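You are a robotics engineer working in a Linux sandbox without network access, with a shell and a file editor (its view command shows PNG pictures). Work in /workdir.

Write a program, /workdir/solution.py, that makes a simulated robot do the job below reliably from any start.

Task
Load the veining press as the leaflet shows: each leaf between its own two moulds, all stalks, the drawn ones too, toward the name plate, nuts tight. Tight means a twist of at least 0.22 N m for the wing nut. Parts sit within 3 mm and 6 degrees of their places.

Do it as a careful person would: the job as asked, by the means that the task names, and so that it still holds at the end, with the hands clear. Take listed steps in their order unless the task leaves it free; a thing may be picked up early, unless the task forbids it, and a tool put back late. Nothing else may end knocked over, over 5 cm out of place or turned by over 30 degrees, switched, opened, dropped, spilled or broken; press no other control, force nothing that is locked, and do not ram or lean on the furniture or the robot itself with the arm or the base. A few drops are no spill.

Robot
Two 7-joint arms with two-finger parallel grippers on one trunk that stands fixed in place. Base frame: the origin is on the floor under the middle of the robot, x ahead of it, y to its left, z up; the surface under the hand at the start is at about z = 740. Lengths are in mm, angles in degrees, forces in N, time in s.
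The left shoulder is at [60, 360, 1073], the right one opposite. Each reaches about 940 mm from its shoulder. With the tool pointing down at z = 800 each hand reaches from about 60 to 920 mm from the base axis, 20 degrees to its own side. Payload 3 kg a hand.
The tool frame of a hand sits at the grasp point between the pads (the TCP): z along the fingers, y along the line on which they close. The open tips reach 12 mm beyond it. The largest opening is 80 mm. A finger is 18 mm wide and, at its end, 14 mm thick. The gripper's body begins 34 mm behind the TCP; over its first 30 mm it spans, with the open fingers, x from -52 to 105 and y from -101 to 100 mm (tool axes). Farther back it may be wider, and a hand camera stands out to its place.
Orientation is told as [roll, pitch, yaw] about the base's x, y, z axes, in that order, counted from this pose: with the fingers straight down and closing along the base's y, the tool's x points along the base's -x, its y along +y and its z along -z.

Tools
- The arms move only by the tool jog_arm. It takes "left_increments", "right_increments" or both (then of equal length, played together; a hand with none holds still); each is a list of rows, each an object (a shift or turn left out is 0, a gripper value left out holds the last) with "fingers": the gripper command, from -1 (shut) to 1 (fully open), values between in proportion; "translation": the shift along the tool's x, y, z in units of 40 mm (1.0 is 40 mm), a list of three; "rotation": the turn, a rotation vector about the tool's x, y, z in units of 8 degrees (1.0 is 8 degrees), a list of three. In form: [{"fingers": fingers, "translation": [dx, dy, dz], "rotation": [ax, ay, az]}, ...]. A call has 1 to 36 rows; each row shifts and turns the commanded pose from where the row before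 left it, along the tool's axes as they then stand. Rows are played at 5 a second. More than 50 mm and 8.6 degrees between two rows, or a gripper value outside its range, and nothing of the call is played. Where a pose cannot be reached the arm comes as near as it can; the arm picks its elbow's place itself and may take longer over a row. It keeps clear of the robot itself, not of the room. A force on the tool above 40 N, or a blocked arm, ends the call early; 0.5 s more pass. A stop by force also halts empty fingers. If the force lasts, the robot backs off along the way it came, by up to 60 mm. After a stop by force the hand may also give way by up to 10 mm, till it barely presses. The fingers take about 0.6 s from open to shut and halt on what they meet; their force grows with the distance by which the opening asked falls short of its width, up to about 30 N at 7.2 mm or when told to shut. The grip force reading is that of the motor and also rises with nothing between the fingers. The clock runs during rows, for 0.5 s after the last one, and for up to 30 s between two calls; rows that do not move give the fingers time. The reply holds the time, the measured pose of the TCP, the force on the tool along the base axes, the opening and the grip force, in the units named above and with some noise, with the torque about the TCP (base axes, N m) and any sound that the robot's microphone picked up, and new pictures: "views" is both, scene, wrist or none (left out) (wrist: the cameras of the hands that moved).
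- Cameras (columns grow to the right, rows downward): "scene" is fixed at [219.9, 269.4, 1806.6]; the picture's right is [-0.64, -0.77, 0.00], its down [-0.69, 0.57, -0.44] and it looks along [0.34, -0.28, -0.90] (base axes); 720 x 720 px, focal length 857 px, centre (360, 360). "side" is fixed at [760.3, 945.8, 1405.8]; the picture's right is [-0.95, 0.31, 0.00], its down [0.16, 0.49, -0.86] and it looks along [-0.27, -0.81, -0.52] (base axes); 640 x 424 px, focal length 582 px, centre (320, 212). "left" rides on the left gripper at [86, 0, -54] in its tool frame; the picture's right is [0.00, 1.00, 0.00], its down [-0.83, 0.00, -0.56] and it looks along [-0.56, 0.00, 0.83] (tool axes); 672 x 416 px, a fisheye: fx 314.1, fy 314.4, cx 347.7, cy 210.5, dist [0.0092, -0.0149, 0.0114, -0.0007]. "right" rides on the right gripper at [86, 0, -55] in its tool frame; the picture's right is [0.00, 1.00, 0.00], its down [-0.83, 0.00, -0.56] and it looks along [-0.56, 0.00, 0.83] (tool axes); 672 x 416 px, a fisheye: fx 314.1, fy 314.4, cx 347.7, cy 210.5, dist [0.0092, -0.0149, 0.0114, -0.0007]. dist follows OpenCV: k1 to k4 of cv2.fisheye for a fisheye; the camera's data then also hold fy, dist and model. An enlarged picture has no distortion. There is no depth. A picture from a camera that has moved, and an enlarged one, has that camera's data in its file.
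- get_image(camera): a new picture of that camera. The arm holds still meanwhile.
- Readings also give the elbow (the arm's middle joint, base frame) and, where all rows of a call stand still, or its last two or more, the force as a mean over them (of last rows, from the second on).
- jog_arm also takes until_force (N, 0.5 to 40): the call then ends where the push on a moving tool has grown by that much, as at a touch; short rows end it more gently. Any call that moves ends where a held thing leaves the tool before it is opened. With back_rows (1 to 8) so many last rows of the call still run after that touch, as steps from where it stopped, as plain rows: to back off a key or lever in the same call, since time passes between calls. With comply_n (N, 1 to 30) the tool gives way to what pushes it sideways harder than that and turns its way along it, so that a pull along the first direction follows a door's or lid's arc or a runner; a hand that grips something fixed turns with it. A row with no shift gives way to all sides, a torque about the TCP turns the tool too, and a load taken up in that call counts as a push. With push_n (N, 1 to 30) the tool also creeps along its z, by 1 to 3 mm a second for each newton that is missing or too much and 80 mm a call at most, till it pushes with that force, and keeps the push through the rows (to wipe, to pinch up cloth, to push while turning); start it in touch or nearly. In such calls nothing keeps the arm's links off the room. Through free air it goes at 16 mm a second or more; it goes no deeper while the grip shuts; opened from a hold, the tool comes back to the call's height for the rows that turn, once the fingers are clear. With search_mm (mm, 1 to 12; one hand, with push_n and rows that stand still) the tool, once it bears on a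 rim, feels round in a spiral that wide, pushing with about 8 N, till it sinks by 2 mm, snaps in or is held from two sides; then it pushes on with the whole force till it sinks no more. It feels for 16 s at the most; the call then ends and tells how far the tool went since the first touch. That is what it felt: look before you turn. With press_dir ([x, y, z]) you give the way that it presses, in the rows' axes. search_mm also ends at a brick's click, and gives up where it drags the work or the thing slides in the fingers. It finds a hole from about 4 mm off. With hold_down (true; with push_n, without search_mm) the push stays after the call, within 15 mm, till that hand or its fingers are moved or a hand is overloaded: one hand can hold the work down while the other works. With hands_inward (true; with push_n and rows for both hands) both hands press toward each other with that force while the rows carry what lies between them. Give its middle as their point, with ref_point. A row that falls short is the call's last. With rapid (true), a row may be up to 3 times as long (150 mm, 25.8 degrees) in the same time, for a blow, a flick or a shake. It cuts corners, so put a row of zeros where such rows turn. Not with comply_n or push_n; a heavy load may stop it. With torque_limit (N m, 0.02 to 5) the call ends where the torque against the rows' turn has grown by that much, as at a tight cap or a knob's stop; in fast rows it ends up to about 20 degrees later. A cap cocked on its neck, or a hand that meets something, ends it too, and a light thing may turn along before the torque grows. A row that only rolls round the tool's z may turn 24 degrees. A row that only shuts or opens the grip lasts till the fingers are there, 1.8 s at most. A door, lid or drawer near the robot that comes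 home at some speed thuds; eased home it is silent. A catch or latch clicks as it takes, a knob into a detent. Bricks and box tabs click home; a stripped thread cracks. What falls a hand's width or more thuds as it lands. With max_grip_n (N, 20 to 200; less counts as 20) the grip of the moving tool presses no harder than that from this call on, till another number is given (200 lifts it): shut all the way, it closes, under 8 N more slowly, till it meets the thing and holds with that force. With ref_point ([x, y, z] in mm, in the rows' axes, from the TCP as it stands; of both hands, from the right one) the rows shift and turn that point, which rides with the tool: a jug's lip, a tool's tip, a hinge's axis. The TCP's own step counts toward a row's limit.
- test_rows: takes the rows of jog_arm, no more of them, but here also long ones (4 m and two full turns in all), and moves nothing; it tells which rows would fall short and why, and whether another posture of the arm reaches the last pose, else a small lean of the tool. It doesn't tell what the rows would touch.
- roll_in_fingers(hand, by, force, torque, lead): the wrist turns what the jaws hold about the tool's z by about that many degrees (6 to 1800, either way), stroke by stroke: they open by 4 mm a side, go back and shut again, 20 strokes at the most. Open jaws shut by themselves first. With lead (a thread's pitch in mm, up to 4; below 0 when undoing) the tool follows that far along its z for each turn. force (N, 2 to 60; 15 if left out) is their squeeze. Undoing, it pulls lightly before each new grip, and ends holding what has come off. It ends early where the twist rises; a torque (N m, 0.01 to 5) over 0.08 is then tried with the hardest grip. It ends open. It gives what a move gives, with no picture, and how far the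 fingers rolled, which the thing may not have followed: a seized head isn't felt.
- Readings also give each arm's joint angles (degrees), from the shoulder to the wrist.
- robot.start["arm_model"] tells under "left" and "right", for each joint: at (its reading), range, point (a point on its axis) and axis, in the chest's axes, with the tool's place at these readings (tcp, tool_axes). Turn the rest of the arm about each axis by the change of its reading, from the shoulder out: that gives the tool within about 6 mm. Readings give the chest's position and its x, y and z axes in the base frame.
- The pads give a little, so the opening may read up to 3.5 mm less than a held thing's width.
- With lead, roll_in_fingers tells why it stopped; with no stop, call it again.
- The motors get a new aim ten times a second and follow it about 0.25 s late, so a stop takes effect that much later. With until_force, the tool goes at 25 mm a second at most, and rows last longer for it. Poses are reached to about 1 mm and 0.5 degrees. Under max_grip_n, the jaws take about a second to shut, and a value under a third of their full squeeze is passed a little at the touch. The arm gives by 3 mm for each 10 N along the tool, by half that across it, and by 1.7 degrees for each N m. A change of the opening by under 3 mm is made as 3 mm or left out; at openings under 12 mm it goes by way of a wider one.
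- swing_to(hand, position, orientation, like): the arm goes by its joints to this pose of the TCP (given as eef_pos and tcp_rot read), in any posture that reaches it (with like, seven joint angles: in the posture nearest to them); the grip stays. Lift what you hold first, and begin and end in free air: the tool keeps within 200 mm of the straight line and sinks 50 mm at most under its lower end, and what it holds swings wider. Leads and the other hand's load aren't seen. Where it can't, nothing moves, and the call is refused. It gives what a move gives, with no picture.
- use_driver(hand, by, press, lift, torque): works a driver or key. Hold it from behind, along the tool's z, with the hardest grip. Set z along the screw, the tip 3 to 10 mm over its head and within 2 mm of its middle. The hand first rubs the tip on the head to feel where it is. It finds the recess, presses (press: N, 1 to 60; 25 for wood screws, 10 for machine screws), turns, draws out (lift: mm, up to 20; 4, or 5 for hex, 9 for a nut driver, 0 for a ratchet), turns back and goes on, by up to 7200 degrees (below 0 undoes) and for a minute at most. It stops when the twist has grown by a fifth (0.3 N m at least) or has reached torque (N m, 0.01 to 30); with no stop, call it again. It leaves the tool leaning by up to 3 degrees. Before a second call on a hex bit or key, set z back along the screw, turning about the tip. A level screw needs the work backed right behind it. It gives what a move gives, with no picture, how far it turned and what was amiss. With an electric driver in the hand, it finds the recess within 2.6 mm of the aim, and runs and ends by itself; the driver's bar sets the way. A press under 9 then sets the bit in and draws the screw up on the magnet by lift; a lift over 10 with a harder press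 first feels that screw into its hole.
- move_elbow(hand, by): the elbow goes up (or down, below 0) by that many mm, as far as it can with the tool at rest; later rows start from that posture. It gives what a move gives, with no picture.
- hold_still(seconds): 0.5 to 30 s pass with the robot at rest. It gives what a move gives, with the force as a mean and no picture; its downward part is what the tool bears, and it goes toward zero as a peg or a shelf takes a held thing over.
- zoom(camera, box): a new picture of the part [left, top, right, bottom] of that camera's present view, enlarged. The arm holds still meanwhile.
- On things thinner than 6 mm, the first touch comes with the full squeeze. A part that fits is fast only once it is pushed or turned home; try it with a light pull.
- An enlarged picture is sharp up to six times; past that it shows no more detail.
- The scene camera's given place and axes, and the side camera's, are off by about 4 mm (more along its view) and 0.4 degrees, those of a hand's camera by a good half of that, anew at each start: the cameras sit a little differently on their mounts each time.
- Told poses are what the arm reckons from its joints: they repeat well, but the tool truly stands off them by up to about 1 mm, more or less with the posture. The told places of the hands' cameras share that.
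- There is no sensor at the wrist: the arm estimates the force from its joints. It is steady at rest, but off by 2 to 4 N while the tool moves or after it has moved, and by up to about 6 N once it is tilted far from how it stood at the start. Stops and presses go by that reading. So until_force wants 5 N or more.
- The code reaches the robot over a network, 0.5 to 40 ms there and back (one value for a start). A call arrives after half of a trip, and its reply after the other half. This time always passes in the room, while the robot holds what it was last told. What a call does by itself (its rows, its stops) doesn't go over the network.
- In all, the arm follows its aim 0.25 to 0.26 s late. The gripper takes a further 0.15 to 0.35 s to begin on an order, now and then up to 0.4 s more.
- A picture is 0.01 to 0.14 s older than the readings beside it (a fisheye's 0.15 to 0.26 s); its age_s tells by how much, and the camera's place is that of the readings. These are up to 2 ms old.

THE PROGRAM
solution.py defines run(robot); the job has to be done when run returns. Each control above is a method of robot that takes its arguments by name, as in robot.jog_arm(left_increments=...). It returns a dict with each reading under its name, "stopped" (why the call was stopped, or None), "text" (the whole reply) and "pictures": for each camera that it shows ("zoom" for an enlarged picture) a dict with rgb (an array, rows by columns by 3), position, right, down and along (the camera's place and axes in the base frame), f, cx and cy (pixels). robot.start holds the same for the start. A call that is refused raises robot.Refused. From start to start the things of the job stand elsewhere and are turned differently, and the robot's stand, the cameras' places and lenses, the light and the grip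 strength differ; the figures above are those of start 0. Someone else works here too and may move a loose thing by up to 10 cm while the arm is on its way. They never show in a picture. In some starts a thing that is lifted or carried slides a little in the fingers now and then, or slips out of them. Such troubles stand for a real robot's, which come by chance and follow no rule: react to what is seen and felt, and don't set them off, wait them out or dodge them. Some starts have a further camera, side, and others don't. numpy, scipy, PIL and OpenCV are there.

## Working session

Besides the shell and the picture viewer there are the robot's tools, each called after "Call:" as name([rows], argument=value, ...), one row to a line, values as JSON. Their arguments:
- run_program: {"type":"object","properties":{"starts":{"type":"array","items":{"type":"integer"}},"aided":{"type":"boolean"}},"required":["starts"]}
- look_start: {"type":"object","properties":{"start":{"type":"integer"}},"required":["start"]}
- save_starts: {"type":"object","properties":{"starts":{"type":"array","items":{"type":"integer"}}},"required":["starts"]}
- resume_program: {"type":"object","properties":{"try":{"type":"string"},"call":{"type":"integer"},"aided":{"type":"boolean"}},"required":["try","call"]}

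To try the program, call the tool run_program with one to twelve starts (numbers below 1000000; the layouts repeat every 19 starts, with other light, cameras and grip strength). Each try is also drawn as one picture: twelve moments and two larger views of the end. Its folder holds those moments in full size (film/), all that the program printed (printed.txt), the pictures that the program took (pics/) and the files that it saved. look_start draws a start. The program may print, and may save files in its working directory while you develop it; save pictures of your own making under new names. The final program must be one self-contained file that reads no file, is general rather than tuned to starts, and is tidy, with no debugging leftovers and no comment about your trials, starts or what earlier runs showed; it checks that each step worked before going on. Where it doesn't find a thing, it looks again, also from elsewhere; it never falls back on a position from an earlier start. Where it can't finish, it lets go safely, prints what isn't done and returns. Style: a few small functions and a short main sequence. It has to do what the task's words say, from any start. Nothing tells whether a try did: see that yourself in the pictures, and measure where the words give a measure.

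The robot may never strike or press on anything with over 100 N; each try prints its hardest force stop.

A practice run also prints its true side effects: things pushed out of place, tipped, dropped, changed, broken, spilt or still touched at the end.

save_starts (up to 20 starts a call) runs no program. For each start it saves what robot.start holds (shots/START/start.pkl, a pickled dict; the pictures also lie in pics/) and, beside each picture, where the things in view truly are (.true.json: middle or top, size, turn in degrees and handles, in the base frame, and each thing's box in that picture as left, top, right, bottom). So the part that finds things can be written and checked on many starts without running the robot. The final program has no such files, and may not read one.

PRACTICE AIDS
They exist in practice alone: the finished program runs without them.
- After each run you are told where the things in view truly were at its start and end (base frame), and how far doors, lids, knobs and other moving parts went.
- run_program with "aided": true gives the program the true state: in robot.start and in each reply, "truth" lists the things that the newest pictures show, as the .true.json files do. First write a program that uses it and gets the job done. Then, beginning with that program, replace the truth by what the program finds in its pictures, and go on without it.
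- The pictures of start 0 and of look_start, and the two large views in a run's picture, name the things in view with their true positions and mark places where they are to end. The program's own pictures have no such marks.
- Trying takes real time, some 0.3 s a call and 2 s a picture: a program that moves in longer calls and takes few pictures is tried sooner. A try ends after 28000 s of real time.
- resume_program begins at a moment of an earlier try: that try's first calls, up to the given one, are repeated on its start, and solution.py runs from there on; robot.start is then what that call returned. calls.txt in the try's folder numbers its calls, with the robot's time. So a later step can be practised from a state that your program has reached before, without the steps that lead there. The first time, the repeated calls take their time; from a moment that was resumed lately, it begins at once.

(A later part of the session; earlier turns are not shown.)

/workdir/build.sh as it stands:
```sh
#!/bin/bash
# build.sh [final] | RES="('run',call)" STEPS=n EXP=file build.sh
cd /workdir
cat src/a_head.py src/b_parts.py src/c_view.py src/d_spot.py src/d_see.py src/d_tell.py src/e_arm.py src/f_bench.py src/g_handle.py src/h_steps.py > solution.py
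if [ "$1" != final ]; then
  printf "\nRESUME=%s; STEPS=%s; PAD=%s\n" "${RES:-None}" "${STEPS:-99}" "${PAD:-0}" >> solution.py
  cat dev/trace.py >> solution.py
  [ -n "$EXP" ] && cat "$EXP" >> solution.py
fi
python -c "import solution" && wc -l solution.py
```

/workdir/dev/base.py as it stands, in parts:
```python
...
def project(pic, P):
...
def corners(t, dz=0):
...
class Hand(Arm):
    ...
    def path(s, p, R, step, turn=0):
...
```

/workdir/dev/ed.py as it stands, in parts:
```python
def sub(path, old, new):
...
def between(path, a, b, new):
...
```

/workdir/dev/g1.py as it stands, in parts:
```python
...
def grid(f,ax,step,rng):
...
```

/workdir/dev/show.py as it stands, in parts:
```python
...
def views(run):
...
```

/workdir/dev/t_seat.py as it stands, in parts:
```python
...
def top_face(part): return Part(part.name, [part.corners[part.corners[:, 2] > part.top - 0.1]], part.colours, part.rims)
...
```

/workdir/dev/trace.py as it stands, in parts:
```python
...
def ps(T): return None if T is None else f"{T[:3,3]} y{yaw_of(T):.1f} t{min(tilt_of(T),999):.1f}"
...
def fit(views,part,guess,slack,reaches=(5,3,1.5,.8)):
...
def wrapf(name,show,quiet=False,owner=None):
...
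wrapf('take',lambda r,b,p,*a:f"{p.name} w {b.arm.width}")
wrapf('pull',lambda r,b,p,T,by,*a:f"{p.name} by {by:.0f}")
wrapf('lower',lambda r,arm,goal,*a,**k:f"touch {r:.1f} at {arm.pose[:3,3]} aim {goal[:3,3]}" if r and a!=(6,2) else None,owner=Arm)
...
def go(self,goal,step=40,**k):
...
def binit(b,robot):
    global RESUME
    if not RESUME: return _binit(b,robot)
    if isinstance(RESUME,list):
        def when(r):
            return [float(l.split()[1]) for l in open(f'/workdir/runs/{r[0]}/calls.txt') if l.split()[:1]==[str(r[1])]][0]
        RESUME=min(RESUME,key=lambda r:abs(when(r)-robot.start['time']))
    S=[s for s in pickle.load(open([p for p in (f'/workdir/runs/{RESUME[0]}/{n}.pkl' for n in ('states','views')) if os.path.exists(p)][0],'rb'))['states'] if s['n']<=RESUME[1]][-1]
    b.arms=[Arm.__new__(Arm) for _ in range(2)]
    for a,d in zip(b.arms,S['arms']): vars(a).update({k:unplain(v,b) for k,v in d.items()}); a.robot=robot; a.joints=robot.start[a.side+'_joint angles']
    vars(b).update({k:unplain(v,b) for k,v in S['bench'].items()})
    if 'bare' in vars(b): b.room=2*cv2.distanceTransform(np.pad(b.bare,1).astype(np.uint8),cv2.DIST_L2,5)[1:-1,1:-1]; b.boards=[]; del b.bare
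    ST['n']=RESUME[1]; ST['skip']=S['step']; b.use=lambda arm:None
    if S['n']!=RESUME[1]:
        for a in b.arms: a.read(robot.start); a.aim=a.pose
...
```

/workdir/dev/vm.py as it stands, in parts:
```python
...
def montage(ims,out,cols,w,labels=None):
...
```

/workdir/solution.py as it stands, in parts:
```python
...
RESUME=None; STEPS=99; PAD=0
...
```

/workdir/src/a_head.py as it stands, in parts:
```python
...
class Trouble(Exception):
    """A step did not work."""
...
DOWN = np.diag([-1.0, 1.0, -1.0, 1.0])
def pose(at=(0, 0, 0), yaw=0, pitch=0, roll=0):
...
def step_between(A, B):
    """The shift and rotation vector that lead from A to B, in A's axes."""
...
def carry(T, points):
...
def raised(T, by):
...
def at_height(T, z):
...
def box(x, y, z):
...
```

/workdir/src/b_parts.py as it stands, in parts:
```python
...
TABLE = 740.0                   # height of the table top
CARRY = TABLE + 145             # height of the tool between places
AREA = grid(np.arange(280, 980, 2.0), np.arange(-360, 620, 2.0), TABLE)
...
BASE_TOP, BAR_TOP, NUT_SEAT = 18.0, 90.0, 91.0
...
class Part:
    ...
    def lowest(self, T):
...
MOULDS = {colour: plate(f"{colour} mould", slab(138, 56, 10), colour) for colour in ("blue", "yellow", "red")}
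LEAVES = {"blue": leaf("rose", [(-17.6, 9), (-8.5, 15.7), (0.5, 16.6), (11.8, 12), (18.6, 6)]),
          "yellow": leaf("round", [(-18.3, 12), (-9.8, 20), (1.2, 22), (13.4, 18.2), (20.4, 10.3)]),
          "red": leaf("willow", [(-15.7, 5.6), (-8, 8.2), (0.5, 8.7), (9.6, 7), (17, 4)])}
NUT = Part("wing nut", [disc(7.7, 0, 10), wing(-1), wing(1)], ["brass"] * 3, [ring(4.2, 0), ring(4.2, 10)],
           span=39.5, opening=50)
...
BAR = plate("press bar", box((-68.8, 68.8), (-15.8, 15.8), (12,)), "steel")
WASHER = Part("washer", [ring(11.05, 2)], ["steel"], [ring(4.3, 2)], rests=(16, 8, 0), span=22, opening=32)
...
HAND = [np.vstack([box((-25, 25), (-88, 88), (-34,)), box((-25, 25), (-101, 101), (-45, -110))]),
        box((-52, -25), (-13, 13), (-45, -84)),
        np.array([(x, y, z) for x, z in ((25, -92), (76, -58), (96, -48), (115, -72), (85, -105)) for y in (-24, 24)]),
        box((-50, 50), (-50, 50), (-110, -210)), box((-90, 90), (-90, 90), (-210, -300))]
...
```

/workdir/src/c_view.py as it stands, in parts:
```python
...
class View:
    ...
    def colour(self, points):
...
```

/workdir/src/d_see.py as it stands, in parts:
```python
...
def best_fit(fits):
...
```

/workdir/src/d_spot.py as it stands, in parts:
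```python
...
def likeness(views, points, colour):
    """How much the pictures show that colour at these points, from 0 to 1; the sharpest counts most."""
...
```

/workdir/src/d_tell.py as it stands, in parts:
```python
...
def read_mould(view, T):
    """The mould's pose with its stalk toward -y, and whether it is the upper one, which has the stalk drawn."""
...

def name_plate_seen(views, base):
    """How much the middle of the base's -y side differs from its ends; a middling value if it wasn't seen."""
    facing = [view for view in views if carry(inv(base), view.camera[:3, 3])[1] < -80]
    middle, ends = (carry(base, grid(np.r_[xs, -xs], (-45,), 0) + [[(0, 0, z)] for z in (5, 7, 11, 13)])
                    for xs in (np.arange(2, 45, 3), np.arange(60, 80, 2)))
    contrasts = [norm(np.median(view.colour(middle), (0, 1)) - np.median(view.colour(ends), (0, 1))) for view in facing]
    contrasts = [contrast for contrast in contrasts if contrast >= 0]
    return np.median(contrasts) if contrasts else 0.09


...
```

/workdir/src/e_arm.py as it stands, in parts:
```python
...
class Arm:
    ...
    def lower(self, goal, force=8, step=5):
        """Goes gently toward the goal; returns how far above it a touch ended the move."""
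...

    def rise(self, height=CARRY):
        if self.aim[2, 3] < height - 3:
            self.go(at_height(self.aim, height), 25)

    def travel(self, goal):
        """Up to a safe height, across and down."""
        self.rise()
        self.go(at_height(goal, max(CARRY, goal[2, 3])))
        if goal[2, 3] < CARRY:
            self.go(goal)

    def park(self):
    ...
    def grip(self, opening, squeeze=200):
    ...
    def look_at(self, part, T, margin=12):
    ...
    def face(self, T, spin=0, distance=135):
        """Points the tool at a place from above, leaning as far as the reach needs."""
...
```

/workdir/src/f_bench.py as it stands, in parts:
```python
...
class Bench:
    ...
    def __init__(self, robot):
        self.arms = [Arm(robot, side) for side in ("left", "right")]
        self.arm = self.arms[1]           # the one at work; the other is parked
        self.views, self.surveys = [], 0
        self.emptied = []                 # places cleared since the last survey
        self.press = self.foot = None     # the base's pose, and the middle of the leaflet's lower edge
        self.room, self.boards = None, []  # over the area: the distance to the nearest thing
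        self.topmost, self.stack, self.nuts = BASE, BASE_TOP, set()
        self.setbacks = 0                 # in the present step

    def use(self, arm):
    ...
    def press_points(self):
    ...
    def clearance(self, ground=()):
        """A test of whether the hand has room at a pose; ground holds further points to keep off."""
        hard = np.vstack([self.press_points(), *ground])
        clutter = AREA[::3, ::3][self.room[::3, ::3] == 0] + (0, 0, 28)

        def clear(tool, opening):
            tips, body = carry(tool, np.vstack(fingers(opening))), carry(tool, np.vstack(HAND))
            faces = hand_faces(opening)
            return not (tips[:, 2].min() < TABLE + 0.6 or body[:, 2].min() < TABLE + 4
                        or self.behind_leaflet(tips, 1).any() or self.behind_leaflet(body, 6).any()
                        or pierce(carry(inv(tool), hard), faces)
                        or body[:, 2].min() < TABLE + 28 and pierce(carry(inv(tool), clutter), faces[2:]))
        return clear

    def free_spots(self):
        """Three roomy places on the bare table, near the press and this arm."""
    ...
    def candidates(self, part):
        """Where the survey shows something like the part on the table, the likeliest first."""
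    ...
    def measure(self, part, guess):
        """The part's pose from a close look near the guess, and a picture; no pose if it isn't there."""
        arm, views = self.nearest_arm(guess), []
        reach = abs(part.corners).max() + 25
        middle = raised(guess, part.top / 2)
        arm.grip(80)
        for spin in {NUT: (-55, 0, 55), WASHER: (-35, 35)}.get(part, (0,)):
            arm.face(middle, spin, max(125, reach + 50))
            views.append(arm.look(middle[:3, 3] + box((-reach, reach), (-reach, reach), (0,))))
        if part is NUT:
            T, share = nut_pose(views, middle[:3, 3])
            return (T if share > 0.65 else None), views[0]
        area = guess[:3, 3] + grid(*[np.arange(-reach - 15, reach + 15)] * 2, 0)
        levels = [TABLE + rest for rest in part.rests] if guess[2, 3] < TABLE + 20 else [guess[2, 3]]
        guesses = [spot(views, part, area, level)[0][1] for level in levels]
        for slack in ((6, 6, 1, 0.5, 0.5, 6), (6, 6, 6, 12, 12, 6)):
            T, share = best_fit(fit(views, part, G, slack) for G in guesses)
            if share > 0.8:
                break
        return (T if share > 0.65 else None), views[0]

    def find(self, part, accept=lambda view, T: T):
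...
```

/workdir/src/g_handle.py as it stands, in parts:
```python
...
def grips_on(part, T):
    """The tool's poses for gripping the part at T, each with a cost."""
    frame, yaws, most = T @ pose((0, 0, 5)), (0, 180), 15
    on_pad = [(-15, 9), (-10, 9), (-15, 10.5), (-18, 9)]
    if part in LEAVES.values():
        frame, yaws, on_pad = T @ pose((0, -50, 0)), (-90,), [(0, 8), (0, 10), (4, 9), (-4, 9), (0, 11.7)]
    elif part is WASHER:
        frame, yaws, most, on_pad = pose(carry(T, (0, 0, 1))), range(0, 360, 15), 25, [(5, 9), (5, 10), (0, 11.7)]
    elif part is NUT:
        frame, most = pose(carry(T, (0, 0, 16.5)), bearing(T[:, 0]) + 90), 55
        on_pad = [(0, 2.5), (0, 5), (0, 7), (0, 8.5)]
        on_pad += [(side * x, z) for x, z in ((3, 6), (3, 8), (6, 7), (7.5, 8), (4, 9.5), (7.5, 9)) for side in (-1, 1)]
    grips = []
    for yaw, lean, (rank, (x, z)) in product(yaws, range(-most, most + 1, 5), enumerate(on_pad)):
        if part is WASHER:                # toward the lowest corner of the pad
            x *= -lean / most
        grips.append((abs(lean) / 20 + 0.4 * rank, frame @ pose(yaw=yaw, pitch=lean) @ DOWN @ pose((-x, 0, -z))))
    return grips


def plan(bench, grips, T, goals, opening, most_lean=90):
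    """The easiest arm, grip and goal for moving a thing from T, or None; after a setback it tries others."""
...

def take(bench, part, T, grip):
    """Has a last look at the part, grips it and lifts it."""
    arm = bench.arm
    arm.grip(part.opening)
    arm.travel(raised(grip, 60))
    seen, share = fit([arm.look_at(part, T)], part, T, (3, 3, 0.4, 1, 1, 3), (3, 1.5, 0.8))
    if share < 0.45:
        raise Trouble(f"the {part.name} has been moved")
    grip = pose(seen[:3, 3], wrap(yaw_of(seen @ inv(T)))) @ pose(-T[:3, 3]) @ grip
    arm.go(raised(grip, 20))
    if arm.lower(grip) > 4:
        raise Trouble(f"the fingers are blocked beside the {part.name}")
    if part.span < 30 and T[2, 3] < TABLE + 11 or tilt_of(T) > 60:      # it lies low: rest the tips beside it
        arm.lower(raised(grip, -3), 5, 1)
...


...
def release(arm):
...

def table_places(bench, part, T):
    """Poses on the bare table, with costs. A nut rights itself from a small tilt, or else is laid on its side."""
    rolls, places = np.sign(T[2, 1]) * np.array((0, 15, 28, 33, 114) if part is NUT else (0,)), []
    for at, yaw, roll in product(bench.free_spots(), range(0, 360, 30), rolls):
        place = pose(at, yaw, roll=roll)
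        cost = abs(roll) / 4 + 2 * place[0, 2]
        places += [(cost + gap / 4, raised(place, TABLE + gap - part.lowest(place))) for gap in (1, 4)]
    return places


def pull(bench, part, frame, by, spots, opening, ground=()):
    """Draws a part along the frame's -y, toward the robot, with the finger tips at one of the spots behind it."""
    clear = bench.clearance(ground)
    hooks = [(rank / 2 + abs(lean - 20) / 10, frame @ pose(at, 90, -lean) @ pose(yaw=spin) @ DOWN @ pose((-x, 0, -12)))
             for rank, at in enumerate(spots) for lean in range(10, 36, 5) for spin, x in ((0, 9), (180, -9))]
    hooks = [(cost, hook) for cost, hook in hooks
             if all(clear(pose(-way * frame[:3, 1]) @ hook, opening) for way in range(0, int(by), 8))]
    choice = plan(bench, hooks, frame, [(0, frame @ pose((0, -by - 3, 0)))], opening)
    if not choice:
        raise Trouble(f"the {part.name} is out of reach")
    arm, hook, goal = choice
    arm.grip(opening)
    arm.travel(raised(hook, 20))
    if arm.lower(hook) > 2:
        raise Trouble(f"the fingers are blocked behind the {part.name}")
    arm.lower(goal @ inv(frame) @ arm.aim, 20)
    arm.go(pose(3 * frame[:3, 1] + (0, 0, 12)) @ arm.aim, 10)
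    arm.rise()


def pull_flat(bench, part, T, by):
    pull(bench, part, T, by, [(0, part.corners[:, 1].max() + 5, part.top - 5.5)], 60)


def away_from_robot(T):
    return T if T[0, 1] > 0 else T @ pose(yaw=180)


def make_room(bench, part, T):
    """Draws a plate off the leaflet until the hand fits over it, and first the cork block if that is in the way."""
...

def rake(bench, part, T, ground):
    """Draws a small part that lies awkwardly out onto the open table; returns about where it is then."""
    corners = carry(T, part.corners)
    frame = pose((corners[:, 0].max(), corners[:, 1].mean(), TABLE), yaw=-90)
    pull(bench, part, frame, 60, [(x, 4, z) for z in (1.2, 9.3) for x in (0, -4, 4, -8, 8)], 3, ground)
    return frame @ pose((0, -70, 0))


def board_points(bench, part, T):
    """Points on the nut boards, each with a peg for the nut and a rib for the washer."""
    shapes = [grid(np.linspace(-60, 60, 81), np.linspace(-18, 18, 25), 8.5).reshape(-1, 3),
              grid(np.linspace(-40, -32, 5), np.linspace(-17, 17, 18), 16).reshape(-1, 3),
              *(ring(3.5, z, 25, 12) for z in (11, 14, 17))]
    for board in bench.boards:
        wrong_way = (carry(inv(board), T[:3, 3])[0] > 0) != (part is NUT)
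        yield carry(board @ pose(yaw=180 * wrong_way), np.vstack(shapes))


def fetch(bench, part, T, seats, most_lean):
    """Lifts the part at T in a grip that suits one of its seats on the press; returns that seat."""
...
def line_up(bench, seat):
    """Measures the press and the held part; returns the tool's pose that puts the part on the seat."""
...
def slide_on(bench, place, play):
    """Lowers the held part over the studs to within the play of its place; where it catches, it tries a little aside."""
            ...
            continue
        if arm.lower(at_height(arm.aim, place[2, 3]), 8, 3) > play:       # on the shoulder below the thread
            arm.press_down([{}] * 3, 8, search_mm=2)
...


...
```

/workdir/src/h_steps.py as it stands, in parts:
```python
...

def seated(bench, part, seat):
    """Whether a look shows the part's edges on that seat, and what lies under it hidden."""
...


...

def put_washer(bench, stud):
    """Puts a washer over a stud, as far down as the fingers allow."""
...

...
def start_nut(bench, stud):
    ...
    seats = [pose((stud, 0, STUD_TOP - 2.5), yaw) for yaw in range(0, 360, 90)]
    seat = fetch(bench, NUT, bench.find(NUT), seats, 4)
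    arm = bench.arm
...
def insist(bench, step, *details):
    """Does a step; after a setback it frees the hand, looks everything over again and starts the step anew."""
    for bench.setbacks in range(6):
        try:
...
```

View /tmp/a.png

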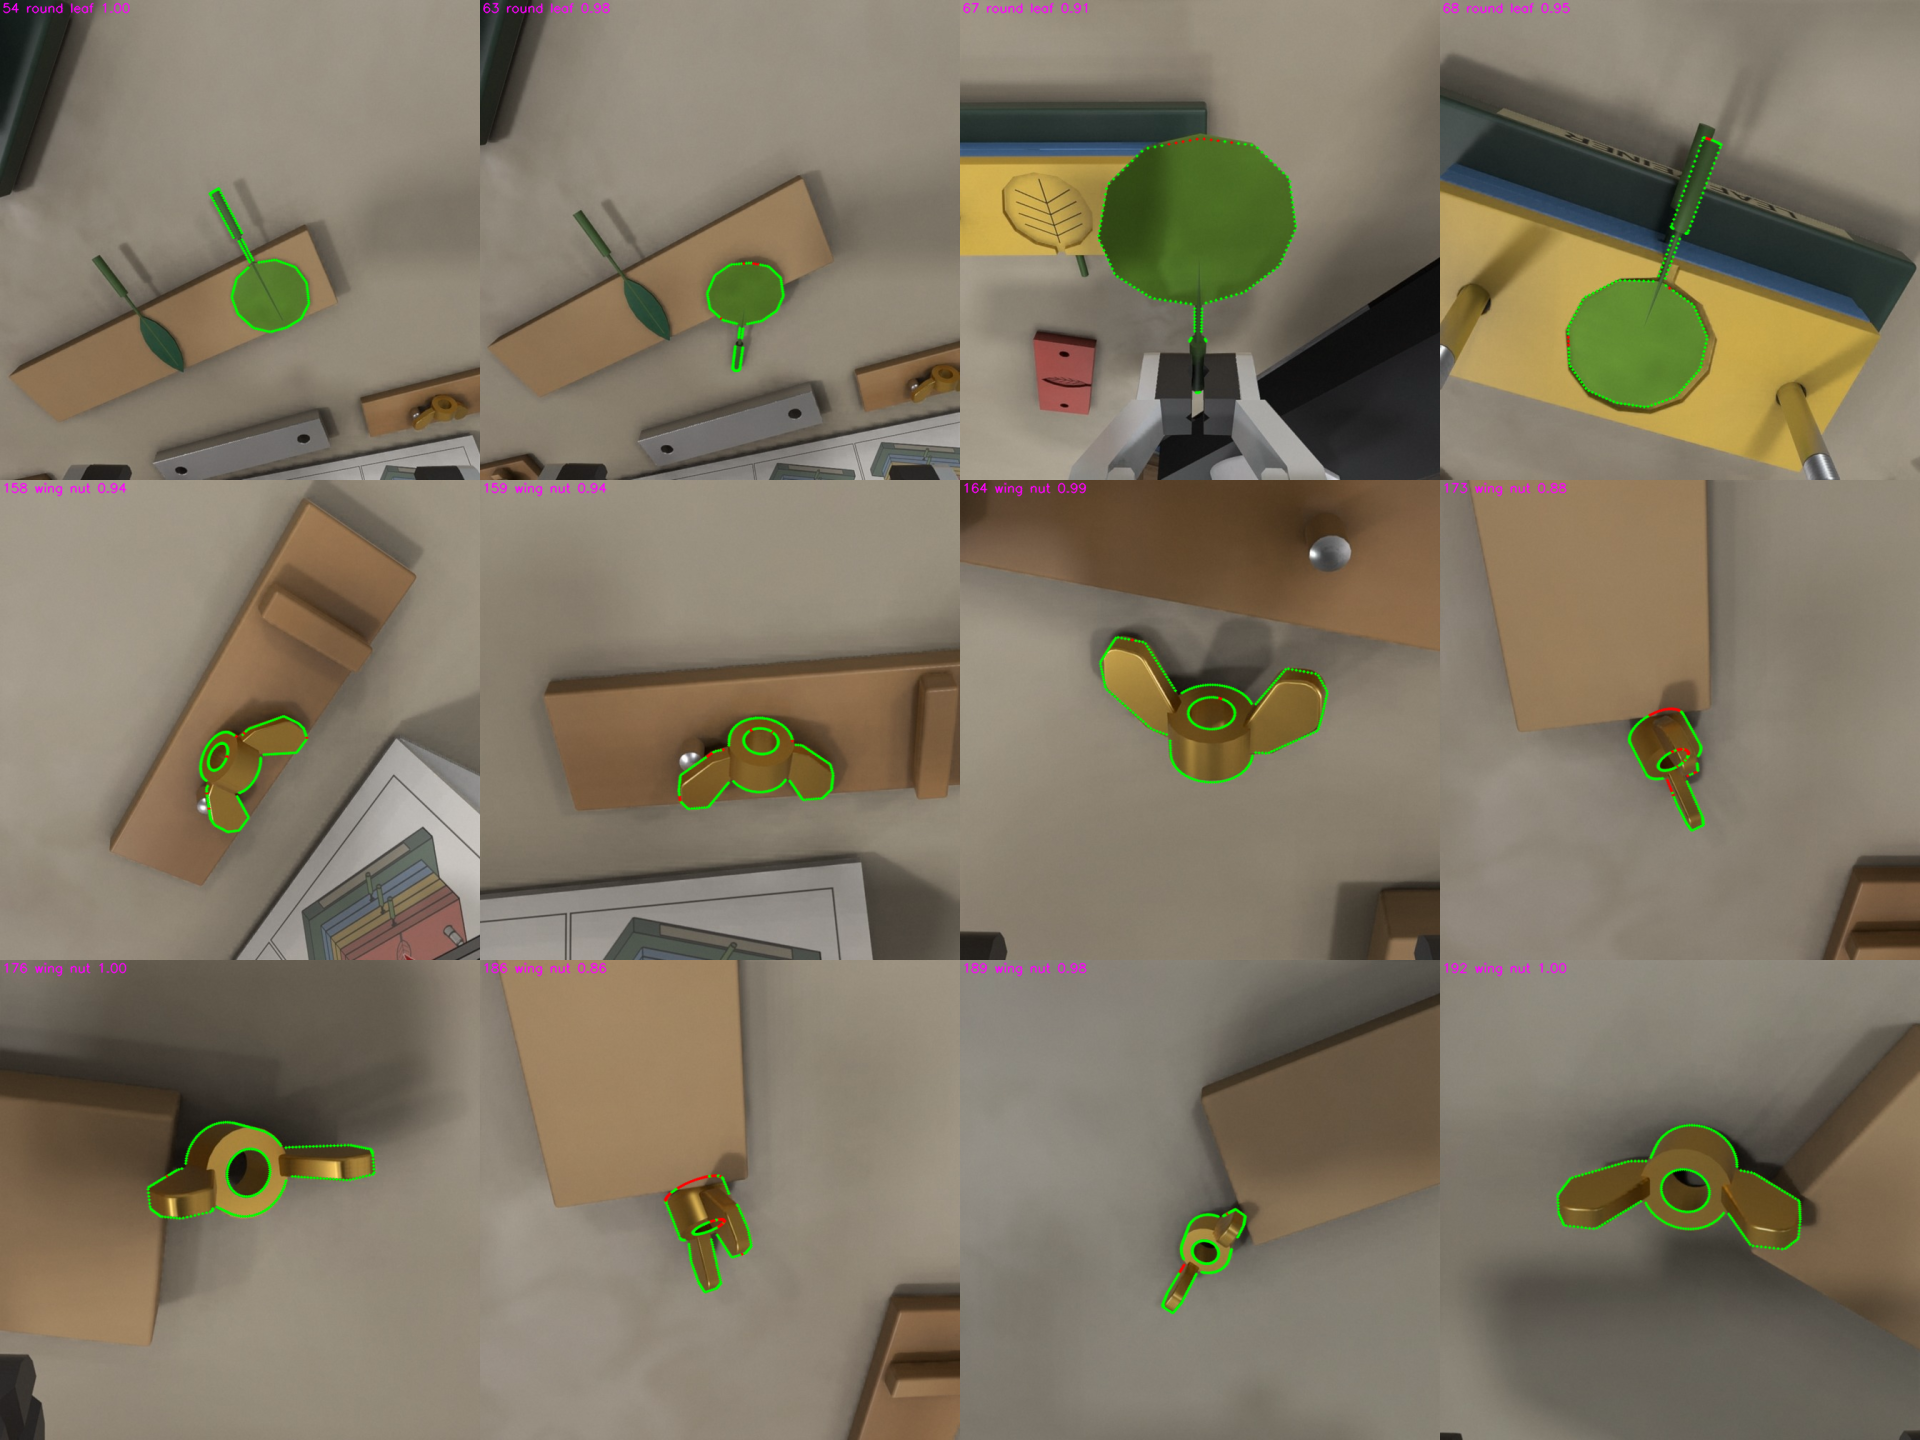

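```bash
cd /workdir/dev; cat off.py | head -40; cat > t_leaf.py <<'E'
from show import *
import re
runs=['040_start102','040_start103','041_start105','041_start109','041_start110','043_start104','043_start106','043_start107','043_start112']
for run in runs:
    if not os.path.exists(f'/workdir/runs/{run}/views.pkl'): continue
    V=views(run)
    for i,r in enumerate(V.recs):
        F=r['fits']
        if F and 'leaf' in F[-1][0] and r['width']>70 and F[-1][1][2,3]>760 and len(F)==1:
            v=V[i]; name,T,q,g,b=F[-1]; col=[c for c in LEAVES if LEAVES[c].name==name][0]
            M=MOULDS[col]
            Tm,qm=fit([v],M,raised(g,-8),(2,2,2,.2,.2,2),(2.5,1.5,.8))
            Tl,ql=fit([v],LEAVES[col],T,(2,2,3,3,3,3),(1.5,.8))
            print(run,i,name[:5],'mould',step_between(raised(g,-8),Tm)[[0,1,2,5]].round(1),'%.2f'%qm,'leaf',step_between(Tm@pose((0,0,8)),Tl).round(1),'%.2f'%ql)
E
cd ..; ./build.sh final; cd dev; python t_leaf.py
```

```text
import sys,pickle,glob,types,time
sys.path.insert(0,'/workdir/dev')
import numpy as np
from vm import montage
np.set_printoptions(precision=2,suppress=True,linewidth=170)
import os
for f in sorted(glob.glob('/workdir/src/[a-d]*.py')): exec(compile(open(f).read(),f,'exec'))
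EDGE=globals().get('EDGE',.05)
def load(path):
    D=pickle.load(open(path,'rb')); arms={s:types.SimpleNamespace(side=s,mount_error=np.eye(4),table_colour=np.zeros(3)) for s in('left','right')}; V=[]
    for r in D['views']:
        a=arms[r['side']]; a.pose,a.width=r['pose'],r['width']; p=dict(r['pic']); p['rgb']=cv2.imdecode(p['rgb'],1)
        v=View(a,p); v.rgb=p['rgb']; v.tag=r.get('tag',('',)); v.tool=r['pose']; v.rec=r; V.append(v)
    for a in arms.values():
        S=[v for v in V if v.arm is a and v.tag[0]=='survey']
        if S: a.table_colour=np.nanmedian(np.concatenate([v.sample(v.project(grid(np.arange(350,760,5),v.tool[1,3]+np.arange(-220,220,5),740))).reshape(-1,3) for v in S]),0)
    return V,D.get('truth'),arms
def tpose(t):
    if 'wired' in t['name']: return pose(t['centre'],t['yaw'])@pose((0,20,0))
    return pose((*t['centre'][:2],t['foot_top_z'][0]),t['yaw'])
def overlay(v,part,T):
    im=v.rgb.copy()
    try:
        m=match_edges(v,part,T,.8); r=misses(v,T,m)
        for q,ok in zip(v.project(carry(T,m[0])),(abs(r)<.45)&(m[3]>EDGE)): cv2.circle(im,tuple(int(x*8) for x in q),12,(0,255,0) if ok else (255,0,0),-1,cv2.LINE_AA,3)
    except Trouble: pass
    return im
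SETS=sorted(glob.glob('/workdir/runs/019_*/views.pkl')+glob.glob('/workdir/runs/020_*/views.pkl'))
1217 solution.py
040_start103 32 rose  mould [0.2 0.5 1.5 0.2] 0.79 leaf [ 1.1 -1.2 -1.6  0.5 -1.6 -0.4] 0.99
040_start103 51 round mould [-0.2  1.   0.9 -0.4] 0.87 leaf [ 0.5 -0.9 -0.6  1.1 -2.3  0.7] 0.98
040_start103 69 willo mould [-0.6  1.4  1.4 -0.3] 0.90 leaf [ 0.8 -1.2 -1.9  0.9 -0.3  0.4] 0.99
041_start105 30 rose  mould [ 0.1  0.4  0.8 -0.4] 0.79 leaf [-0.6 -0.4 -0.9  1.  -0.6  0.3] 1.00
041_start105 49 round mould [-0.1  0.8  0.7  0. ] 0.85 leaf [-0.  -0.7 -0.8  1.4 -1.7  0.1] 0.99
041_start105 67 willo mould [-1.2 -0.   0.9  0.1] 0.90 leaf [ 1.1  0.2 -1.   1.4 -0.5  0.4] 0.99
041_start109 32 rose  mould [-0.3  1.   0.4  0. ] 0.87 leaf [-0.2 -0.2 -0.3  0.5 -1.9  0.4] 0.99
041_start109 51 round mould [-0.2  1.6 -0.2  0.2] 0.81 leaf [-0.3 -0.6  1.2  1.   0.9 -0.4] 0.97
041_start109 87 willo mould [ 0.1  0.7  0.2 -0. ] 0.85 leaf [-0.4 -0.2 -0.6  0.3  0.4 -0.2] 0.98
041_start110 32 rose  mould [-0.3  1.2  0.4  0.3] 0.84 leaf [ 0.1 -1.8  0.2  1.3  1.  -0.8] 0.95
041_start110 51 round mould [-0.1  0.1  0.1 -0. ] 0.82 leaf [ 0.4  1.5  2.1  1.8  1.1 -0.1] 0.98
041_start110 69 willo mould [-0.3  0.9 -0.3 -0.2] 0.87 leaf [-0.6 -0.  -0.9  0.5 -1.3  0.5] 0.98
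043_start104 30 rose  mould [ 0.8  1.4  1.4 -0. ] 0.84 leaf [-0.7 -0.9 -1.3  0.5  1.1 -0.4] 1.00
043_start104 49 round mould [-0.5  0.8  0.4 -0.2] 0.83 leaf [-0.1 -0.3 -0.3  2.1  2.4 -0.1] 1.00
043_start104 67 willo mould [1.2 0.6 1.2 0.2] 0.89 leaf [-1.3  0.2 -0.6  0.6  0.5 -0. ] 0.97
043_start106 32 rose  mould [1.1 1.5 1.2 0.2] 0.83 leaf [-1.2 -2.  -0.9  0.8  2.2 -0.1] 0.98
043_start106 51 round mould [-0.1 -0.1  0.6  0.1] 0.84 leaf [-0.2  1.2  1.9  1.5  2.  -0.1] 0.99
043_start106 69 willo mould [ 0.6  0.8  1.2 -0.1] 0.85 leaf [-1.7 -0.9 -1.   0.5  0.6  0. ] 0.97
043_start107 30 rose  mould [ 1.1  0.9  1.1 -0.1] 0.87 leaf [-0.3 -1.4 -0.7  1.4  1.4 -1.3] 0.99
043_start107 49 round mould [0.9 1.9 1.  0. ] 0.88 leaf [-0.4 -2.4  2.3 -0.8  2.1  2.5] 0.72
043_start107 56 round mould [2.  3.  0.9 0.6] 0.91 leaf [ 0.1 -2.2  3.2 -0.8  2.  -1.6] 1.00
043_start107 57 round mould [1.4 0.7 0.9 0. ] 0.89 leaf [-0.6 -2.3  2.  -2.5  2.2 -1. ] 0.99
043_start107 75 willo mould [ 0.5  2.   2.3 -0.2] 0.81 leaf [-1.2 -1.7 -1.3 -1.3  0.1  0.2] 0.97
043_start112 41 rose  mould [ 1.1  1.1  1.2 -0.1] 0.87 leaf [-0.9 -1.6 -1.3  1.   1.2 -0.4] 0.99
043_start112 68 round mould [-0.2  0.4  0.   0.2] 0.84 leaf [ 1.3 -0.1 -0.2  0.9  0.8 -0.6] 0.96
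043_start112 86 willo mould [1.4 0.7 1.4 0.5] 0.90 leaf [-1.8 -0.3 -0.9  0.7  0.6 -0.4] 0.97
```

```bash
cd /workdir; grep -h -B3 "jog stopped.*left the tool" runs/*/printed.txt | grep -v "fit\|Setback" | cut -c1-140; grep -l "left the tool" runs/*/printed.txt; grep -h "slipped in" runs/*/printed.txt | sort | uniq -c; ls runs | sed 's/.*start//' | sort -n | uniq | tr '\n' ' '
```

```text
[905 1358s]   short left [-2.7  0.2 -3.   0.2 -0.3  0.5] [561.9  62.7 854.5] y14.4 t0.0
[907 1361s]   short left [-2.2  3.2 -3.2  0.1 -0.5 -0.3] [561.9  62.7 854.5] y-2.0 t0.0
[908 1362s]   short left [-0.8  4.8 -3.1 -0.1 -0.3 -0.7] [561.9  62.7 854.5] y-18.4 t0.0
[909 1364s] jog stopped in row 4 (left hand): the held thing left the tool; the commanded pose is now the measured one
--
[963 1445s] press_down {} to [540.  159.7 854.5] w38.9
[964 1447s]   short right [-0.   0.   5.   0.  -0.  -0.1] [540.  159.7 859.5] y-49.9 t0.3
[964 1447s] pull [-5.7  0.4 -5.6] [539.5 160.4 835. ] y-140.3 t0.2 [540.7 160.1 835.5] y-140.4 t0.0
[969 1464s] jog stopped in row 21 (right hand): the held thing left the tool; the commanded pose is now the measured one
--
[657 873s] lower touch 5.8 at [489.  193.1 848.9] aim [488.8 192.9 843.1]
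[658 874s] press_down {} to [489.3 192.9 848.7] w19.8 F[-0.5  2.5  7.9] 
[659 877s] jog stopped in row 4 (left hand): the held thing left the tool; the commanded pose is now the measured one
--
[202 295s] read_mould upper False [666.7 432.2 740.8] y-88.1 t0.0
[203 295s] plan 38 grips: left grip [667.2 417.2 754.8] y-268.1 t0.0 w87 goal [530.6 234.  778.9] y-235.0 t0.0 w-41 lean 0
[212 308s] jog stopped in row 5 (left hand): the held thing left the tool; the commanded pose is now the measured one
--
[1423 2037s] plan 114 grips: right grip [ 566.3 -115.9  753.6] y0.9 t5.0 w25 goal [ 588.  -116.   748.7] y-90.0 t88.0 w25 lean 19
[1432 2054s] lower touch 1.6 at [ 566.6 -115.8  753. ] aim [ 566.3 -115.9  751.4]
[1435 2059s] jog stopped in row 4 (right hand): the held thing left the tool; the commanded pose is now the measured one
--
[1840 2637s] SOUND ['heard: thud']
[1840 2637s] jog stopped in row 3 (left hand): the held thing left the tool; the commanded pose is now the measured one
--
[284 393s] plan 35 grips: right grip [639.5 165.2 762.9] y-170.2 t5.2 w-148 goal [507.4  44.6 787.8] y-143.4 t0.0 w-80 lean 5
[294 412s] take round leaf w 3.7
[295 413s] jog stopped in row 4 (right hand): the held thing left the tool; the commanded pose is now the measured one
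--
[724 1012s] measure wing nut v132 [ 815.7 -144.5  747.5] y-89.9 t0.2 q0.98
[725 1012s] plan 330 grips: right grip [ 815.7 -144.6  766.5] y0.1 t0.0 w16 goal [548.3  75.8 836.5] y36.6 t0.0 w-85 lean 0
[735 1029s] jog stopped in row 5 (right hand): the held thing left the tool; the commanded pose is now the measured one
--
[805 1133s] take wing nut w 38.8
[806 1138s] SOUND ['heard: thud']
[806 1138s] jog stopped in row 19 (right hand): the held thing left the tool; the commanded pose is now the measured one
runs/030_start6/printed.txt
runs/034_start3/printed.txt
runs/039_start96/printed.txt
runs/043_start112/printed.txt
      1 Setback: the washer has slipped in the fingers
0 1 2 3 5 6 7 9 11 17 20 21 22 25 26 27 28 30 32 33 34 36 38 96 102 103 104 105 106 107 109 110 112 
```

```bash
cd /workdir/dev; cat > t_rib.py <<'E'
from show import *
def rib(view,T,ys):
    points=carry(T,grid(np.linspace(-2.5,2.5,21),np.linspace(*ys,12),0.4))
    p=view.colour(points).mean(0)
    side=(p[:5].mean(0)+p[-5:].mean(0))/2
    return norm(p[6:-6]-side,axis=1).max()
ims=[];lab=[]
for run in sorted(os.listdir('/workdir/runs'))[-16:]:
    if not os.path.exists(f'/workdir/runs/{run}/views.pkl'): continue
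    V=views(run); out=[]
    for i,r in enumerate(V.recs):
        F=r['fits']
        if F and 'leaf' in F[-1][0] and r['width']>70 and len(F)>1:
            v=V[i]; name,T,q,g,b=max(F,key=lambda f:f[2])
            if q>.65:
                out.append('%s%d %.3f/%.3f'%(name[:3],i,rib(v,T,(-8,4)),rib(v,T,(-19,-15))))
                if run[:3]=='043' and run[-3:] in('112','104'):
                    px=v.project(carry(T,grid(np.linspace(-25,25,300),np.linspace(25,-25,300),0))).astype(np.float32)
                    ims.append(cv2.remap(v.rgb,px,None,cv2.INTER_LINEAR)); lab.append(i)
    print(run,out)
montage(ims,'/tmp/a.png',7,250,lab)
E
python t_rib.py
```

```text
035_start2 []
036_start3 []
037_start2 []
038_start2 []
039_start102 ['ros28 0.110/0.108', 'rou54 0.143/0.145', 'wil73 0.182/0.170']
040_start103 ['ros27 0.077/0.077', 'rou46 0.110/0.141', 'wil64 0.145/0.149']
040_start105 ['ros25 0.118/0.136', 'rou47 0.142/0.159', 'rou59 0.129/0.139', 'rou72 0.110/0.130', 'rou85 0.129/0.127', 'wil104 0.195/0.189', 'wil166 0.161/0.153']
041_start105 ['ros25 0.115/0.123', 'rou44 0.138/0.189', 'wil62 0.200/0.198']
041_start109 ['ros27 0.092/0.125', 'rou46 0.091/0.158', 'wil82 0.131/0.099']
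041_start110 ['ros27 0.070/0.103', 'rou46 0.099/0.130', 'wil64 0.140/0.140']
042_start110 []
043_start104 ['ros25 0.087/0.118', 'rou44 0.127/0.198', 'wil62 0.144/0.145']
043_start106 ['ros27 0.075/0.098', 'rou46 0.111/0.125', 'wil64 0.136/0.134']
043_start107 ['ros25 0.115/0.130', 'rou44 0.135/0.223', 'wil70 0.182/0.192']
043_start112 ['ros36 0.073/0.076', 'rou54 0.127/0.163', 'rou63 0.004/0.063', 'wil81 0.136/0.141']
```

View /tmp/a.png

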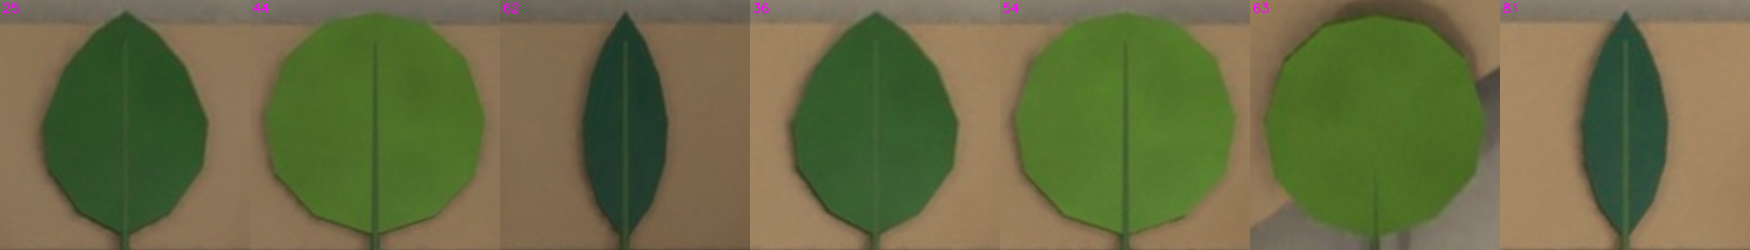

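```bash
cd /workdir/dev; cat > e6.py <<'E'
from ed import *
sub('src/d_tell.py','''def name_plate_seen(''','''def face_up(view, T):
    """Whether a leaf shows the face on which its midrib runs through."""
    profile = view.colour(carry(T, grid(np.linspace(-2.5, 2.5, 21), np.arange(-8, 5), 0.4))).mean(0)
    return norm(profile[6:-6] - profile[np.r_[:5, -5:0]].mean(0), axis=1).max() > 0.03


def name_plate_seen(''')
sub('src/f_bench.py','''        self.setbacks = 0                 # in the present step
''','''        self.setbacks, self.bumps = 0, []  # in the present step; bumps are points that stopped the fingers
''')
sub('src/f_bench.py','np.vstack([self.press_points(), *ground])','np.vstack([self.press_points(), *self.bumps, *ground])')
sub('src/f_bench.py','if guess[2, 3] < TABLE + 20 else','if guess[2, 3] < TABLE + 17 else')
sub('src/f_bench.py','''                break
        return (T if share > 0.65 else None), views[0]

    def find(self, part, accept=lambda view, T: T):
        """The measured pose of a part on the table that is accepted."""
        for guess in self.candidates(part):
            T, view = self.measure(part, guess)
            if T is not None and (T := accept(view, T)) is not None:
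                return T
''','''                break
        if part in LEAVES.values() and not face_up(views[0], T):
            T = T @ pose(pitch=180)
        return (T if share > 0.65 else None), views[0]

    def find(self, part, seat=None, accept=lambda view, T: T):
        """The measured pose of an accepted part. After a setback it may also lie askew over its seat."""
        astray = [self.press @ seat] if self.setbacks and seat is not None else []
        for guess in astray + self.candidates(part):
            T, view = self.measure(part, guess)
            if T is not None and T[2, 3] > guess[2, 3] - (4 if guess[2, 3] > TABLE + 17 else 25):
                if (T := accept(view, T)) is not None:
                    return T
''')
sub('src/e_arm.py','''    def rise(self, height=CARRY):
        if self.aim[2, 3] < height - 3:
            self.go(at_height(self.aim, height), 25)

    def travel(self, goal):
        """Up to a safe height, across and down."""
        self.rise()
        self.go(at_height(goal, max(CARRY, goal[2, 3])))
        if goal[2, 3] < CARRY:
            self.go(goal)
''','''    def safe_height(self, T):
        """The tool's height at which the hand, turned like T, and its load pass over the press."""
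        load = [carry(self.hold, self.part.corners)] if self.part else []
        return max(CARRY, CARRY - 25 + T[2, 3] - carry(T, np.vstack(HAND + load))[:, 2].min())

    def rise(self, height=CARRY):
        if self.aim[2, 3] < height - 3:
            self.go(at_height(self.aim, height), 25)

    def travel(self, goal):
        """Up to a safe height, across and down."""
        height = max(self.safe_height(self.aim), self.safe_height(goal))
        self.rise(height)
        self.go(at_height(goal, max(height, goal[2, 3])))
        if goal[2, 3] < height:
            self.go(goal)
''')
sub('src/g_handle.py','''[(0, 8), (0, 10), (4, 9), (-4, 9), (0, 11.7)]
''','''[(0, 8), (0, 10), (4, 9), (-4, 9), (0, 11.7)]
        if T[2, 2] < 0:
            frame, most, on_pad = frame @ pose(pitch=180), 50, [(-4, 8), (-6, 9), (-7.5, 10.5)]
''')
sub('src/g_handle.py','''def take(bench, part, T, grip):''','''def reach_down(bench, goal, play):
    """Lowers the open hand to the goal. Where the fingers are stopped, they keep off from then on."""
    arm = bench.arm
    arm.go(raised(goal, 20))
    if arm.lower(goal) > play:
        across = arm.width / 2 + np.linspace(0, 14, 6)
        bench.bumps.append(carry(arm.pose, box(range(-9, 10, 3), np.r_[across, -across], (13,))))
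        raise Trouble("the fingers are blocked")


def take(bench, part, T, grip):''')
sub('src/g_handle.py','''    arm.go(raised(grip, 20))
    if arm.lower(grip) > 4:
        raise Trouble(f"the fingers are blocked beside the {part.name}")
''','''    reach_down(bench, grip, 4)
''')
between('src/g_handle.py','def table_places(','def away_from_robot(','''def table_places(bench, part, T):
    """Poses on the bare table, with costs."""
    rolls, gaps, places = (0,), (1, 4), []
    if part is NUT:                       # it rights itself from a small tilt, or else is laid on its side
        rolls = np.sign(T[2, 1]) * np.array((0, 15, 28, 33, 114))
    elif T[2, 2] < 0:                     # a leaf that lies face down is stood on its tip, to fall over
        rolls, gaps = (-56, -62, -68, -74), (1, 8, 16)
    for at, yaw, roll in product(bench.free_spots(), range(0, 360, 30), rolls):
        place = pose(at, yaw, roll=roll)
        cost = abs(roll) / 4 + 2 * place[0, 2]
        places += [(cost + gap / 4, raised(place, TABLE + gap - part.lowest(place))) for gap in gaps]
    return places


def pull(bench, frame, by, spots, opening, ground=()):
    """Draws a thing along the frame's -y, with the finger tips at one of the spots behind it, if they fit there."""
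    clear = bench.clearance(ground)
    hooks = [(rank / 2 + abs(lean - 20) / 10, frame @ pose(at, 90, -lean) @ pose(yaw=spin) @ DOWN @ pose((-x, 0, -12)))
             for rank, at in enumerate(spots) for lean in range(10, 36, 5) for spin, x in ((0, 9), (180, -9))]
    hooks = [(cost, hook) for cost, hook in hooks
             if all(clear(pose(-way * frame[:3, 1]) @ hook, opening) for way in range(0, int(by), 8))]
    choice = plan(bench, hooks, frame, [(0, frame @ pose((0, -by - 3, 0)))], opening)
    if choice:
        arm, hook, goal = choice
        arm.grip(opening)
        arm.travel(raised(hook, 60))
        reach_down(bench, hook, 2)
        arm.lower(goal @ inv(frame) @ arm.aim, 20)
        arm.go(pose(3 * frame[:3, 1] + (0, 0, 12)) @ arm.aim, 10)
        arm.rise()
    return bool(choice)


def pull_flat(bench, part, T, by):
    if not pull(bench, T, by, [(0, part.corners[:, 1].max() + 5, part.top - 5.5)], 60):
        raise Trouble(f"the {part.name} is out of reach")


''')
between('src/g_handle.py','def rake(','def board_points(','''def rake(bench, part, T, ground):
    """Draws a small part that lies awkwardly out onto the open table; returns about where it is then."""
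    def merit(frame):
        ahead = (abs(carry(inv(frame), AREA)[..., :2] - (0, -65)) < (25, 30)).all(2)
        return np.minimum(bench.room[ahead], 8).sum() * (8 + frame[0, 1])

    frames = []
    for yaw in range(0, 360, 30):
        turned = pose((*T[:2, 3], TABLE), yaw)
        x, y, _ = carry(inv(turned) @ T, part.corners).T
        frames.append(turned @ pose((x.mean(), y.max(), 0)))
    for frame in sorted(frames, key=merit, reverse=True):
        if pull(bench, frame, 60, [(x, 4, z) for z in (1.2, 9.3) for x in (0, -4, 4, -8, 8)], 3, ground):
            return frame @ pose((0, -70, 0))
    raise Trouble(f"the {part.name} is out of reach")


''')
sub('src/g_handle.py','place[2, 3]), 8, 3) > play:       # on','place[2, 3]), 8, 3) > 1.5:        # on')
between('src/h_steps.py','def seated(','def put_washer(','''def hollow(bench, views):
    """A leaf's place in the top mould as these pictures show it; the mould has some play on the studs."""
    guess = bench.press @ pose((0, 0, bench.stack - 10))
    T, share = fit(views, bench.topmost, guess, (2, 2, 1, 0.1, 0.1, 2), (2.5, 1.5, 0.8))
    if share < 0.5:
        raise Trouble(f"the {bench.topmost.name} cannot be measured")
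    return raised(T, 8)


def seated(bench, part, seat):
    """Whether a look shows the part's edges on that seat, and what lies under it hidden."""
    arm, goal, views, is_leaf = bench.arm, bench.press @ seat, [], part in LEAVES.values()
    model, spins, enough, too_high = top_face(part), (0,), 0.6, 4
    if part is WASHER:                    # steel on steel: only the near side of its rim shows
        model, spins, enough = Part(part.name, part.solids, part.colours), (-60, 60), 0.27
    elif is_leaf:
        model, spins, too_high = part, (-50, 50), 1.6
    arm.grip(80)
    for spin in spins:
        arm.face(goal, spin, 120)
        views.append(arm.look_at(bench.topmost if is_leaf else part, goal, 20 if is_leaf else 12))
    middle = carry(goal, grid(np.linspace(-4, 4, 9), np.linspace(-8, 8, 9), 0))
    if part is not WASHER and likeness(views, middle, bench.topmost.colours[0]).mean() > 0.25:
        return False
    goal = hollow(bench, views) if is_leaf else goal
    T, share = best_fit(fit(views, model, raised(goal, z), (2, 2, 1, 1, 1, 3), (2.5, 1.5, 0.8)) for z in (0, 2))
    miss = step_between(goal, T)
    return share > enough and miss[2] < too_high and (abs(miss) < (3, 3, 4, 4, 4, 4)).all()


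def stack_plate(bench, part, upper=False):
    """Puts a mould or the bar over the studs."""
    def wanted(view, T):
        if part is BAR:
            return T
        T, is_upper = read_mould(view, T)
        return T if is_upper == upper else None

    seat = pose((0, 0, bench.stack))
    if not (bench.setbacks and seated(bench, part, seat)):
        seats = [seat, seat @ pose(yaw=180)] if part is BAR else [seat]
        slide_on(bench, line_up(bench, fetch(bench, part, bench.find(part, seat, wanted), seats, 16)), 4)
        release(bench.arm)
        if not seated(bench, part, seat):
            raise Trouble(f"the {part.name} is not seated")
    bench.topmost, bench.stack = part, bench.stack + part.top


def lay_leaf(bench, part):
    """Lays a leaf in the hollow of the top mould."""
    seat = pose((0, 0, bench.stack - 2))
    if not (bench.setbacks and seated(bench, part, seat)):
        fetch(bench, part, bench.find(part, seat), [raised(seat, 1)], 16)
        arm = bench.arm
        arm.travel(raised(line_up(bench, seat), 9))
        place = hollow(bench, [arm.look_at(bench.topmost, bench.press @ seat)]) @ inv(arm.hold)
        arm.go(raised(place, 6))
        arm.lower(raised(place, 0.7), 6, 2)
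        release(arm)
        if not seated(bench, part, seat):
            raise Trouble(f"the {part.name} does not lie in its hollow")
    bench.topmost = part


''')
sub('src/h_steps.py','fetch(bench, NUT, bench.find(NUT), seats, 4)','fetch(bench, NUT, bench.find(NUT, pose((stud, 0, NUT_SEAT))), seats, 4)')
sub('src/h_steps.py','''    for bench.setbacks in range(6):''','''    bench.bumps = []
    for bench.setbacks in range(9):''')
sub('dev/trace.py','''wrapf('pull',lambda r,b,p,T,by,*a:f"{p.name} by {by:.0f}")''','''wrapf('pull',lambda r,b,T,by,*a:f"{r} {ps(T)} by {by:.0f}")
wrapf('face_up',lambda r,*a:None if r else 'FACE DOWN')''')
sub('dev/trace.py',"    ST['n']=RESUME[1];","    b.bumps=[]; ST['n']=RESUME[1];")
E
python e6.py; cd ..; cat dev/ev.sh; RES="[('043_start107',234),('043_start112',277)]" STEPS=1 ./build.sh; grep -n "^234 \|^277 " runs/043_start107/calls.txt runs/043_start112/calls.txt
```

```text
#!/bin/bash
for r in /workdir/runs/$1*; do echo "## $r"; cut -c1-175 $r/printed.txt | grep -E "=====|Setback|Stopped|Error|Traceback|pull |touch [0-9]*[2-9]\.|touch 1[0-9]|short|SOUND|stopped|search|plan .*t(15|28|33|114)\.0 w[-0-9]* lean" | awk '/=====/{s=$0;next}{if(s){print s;s=""};print}' | head -${2:-30}; done
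1393 solution.py
runs/043_start107/calls.txt:234:234 339.0 s zoom
runs/043_start107/calls.txt:277:277 403.2 s jog_arm
runs/043_start112/calls.txt:234:234 316.3 s jog_arm
runs/043_start112/calls.txt:277:277 379.1 s zoom
```

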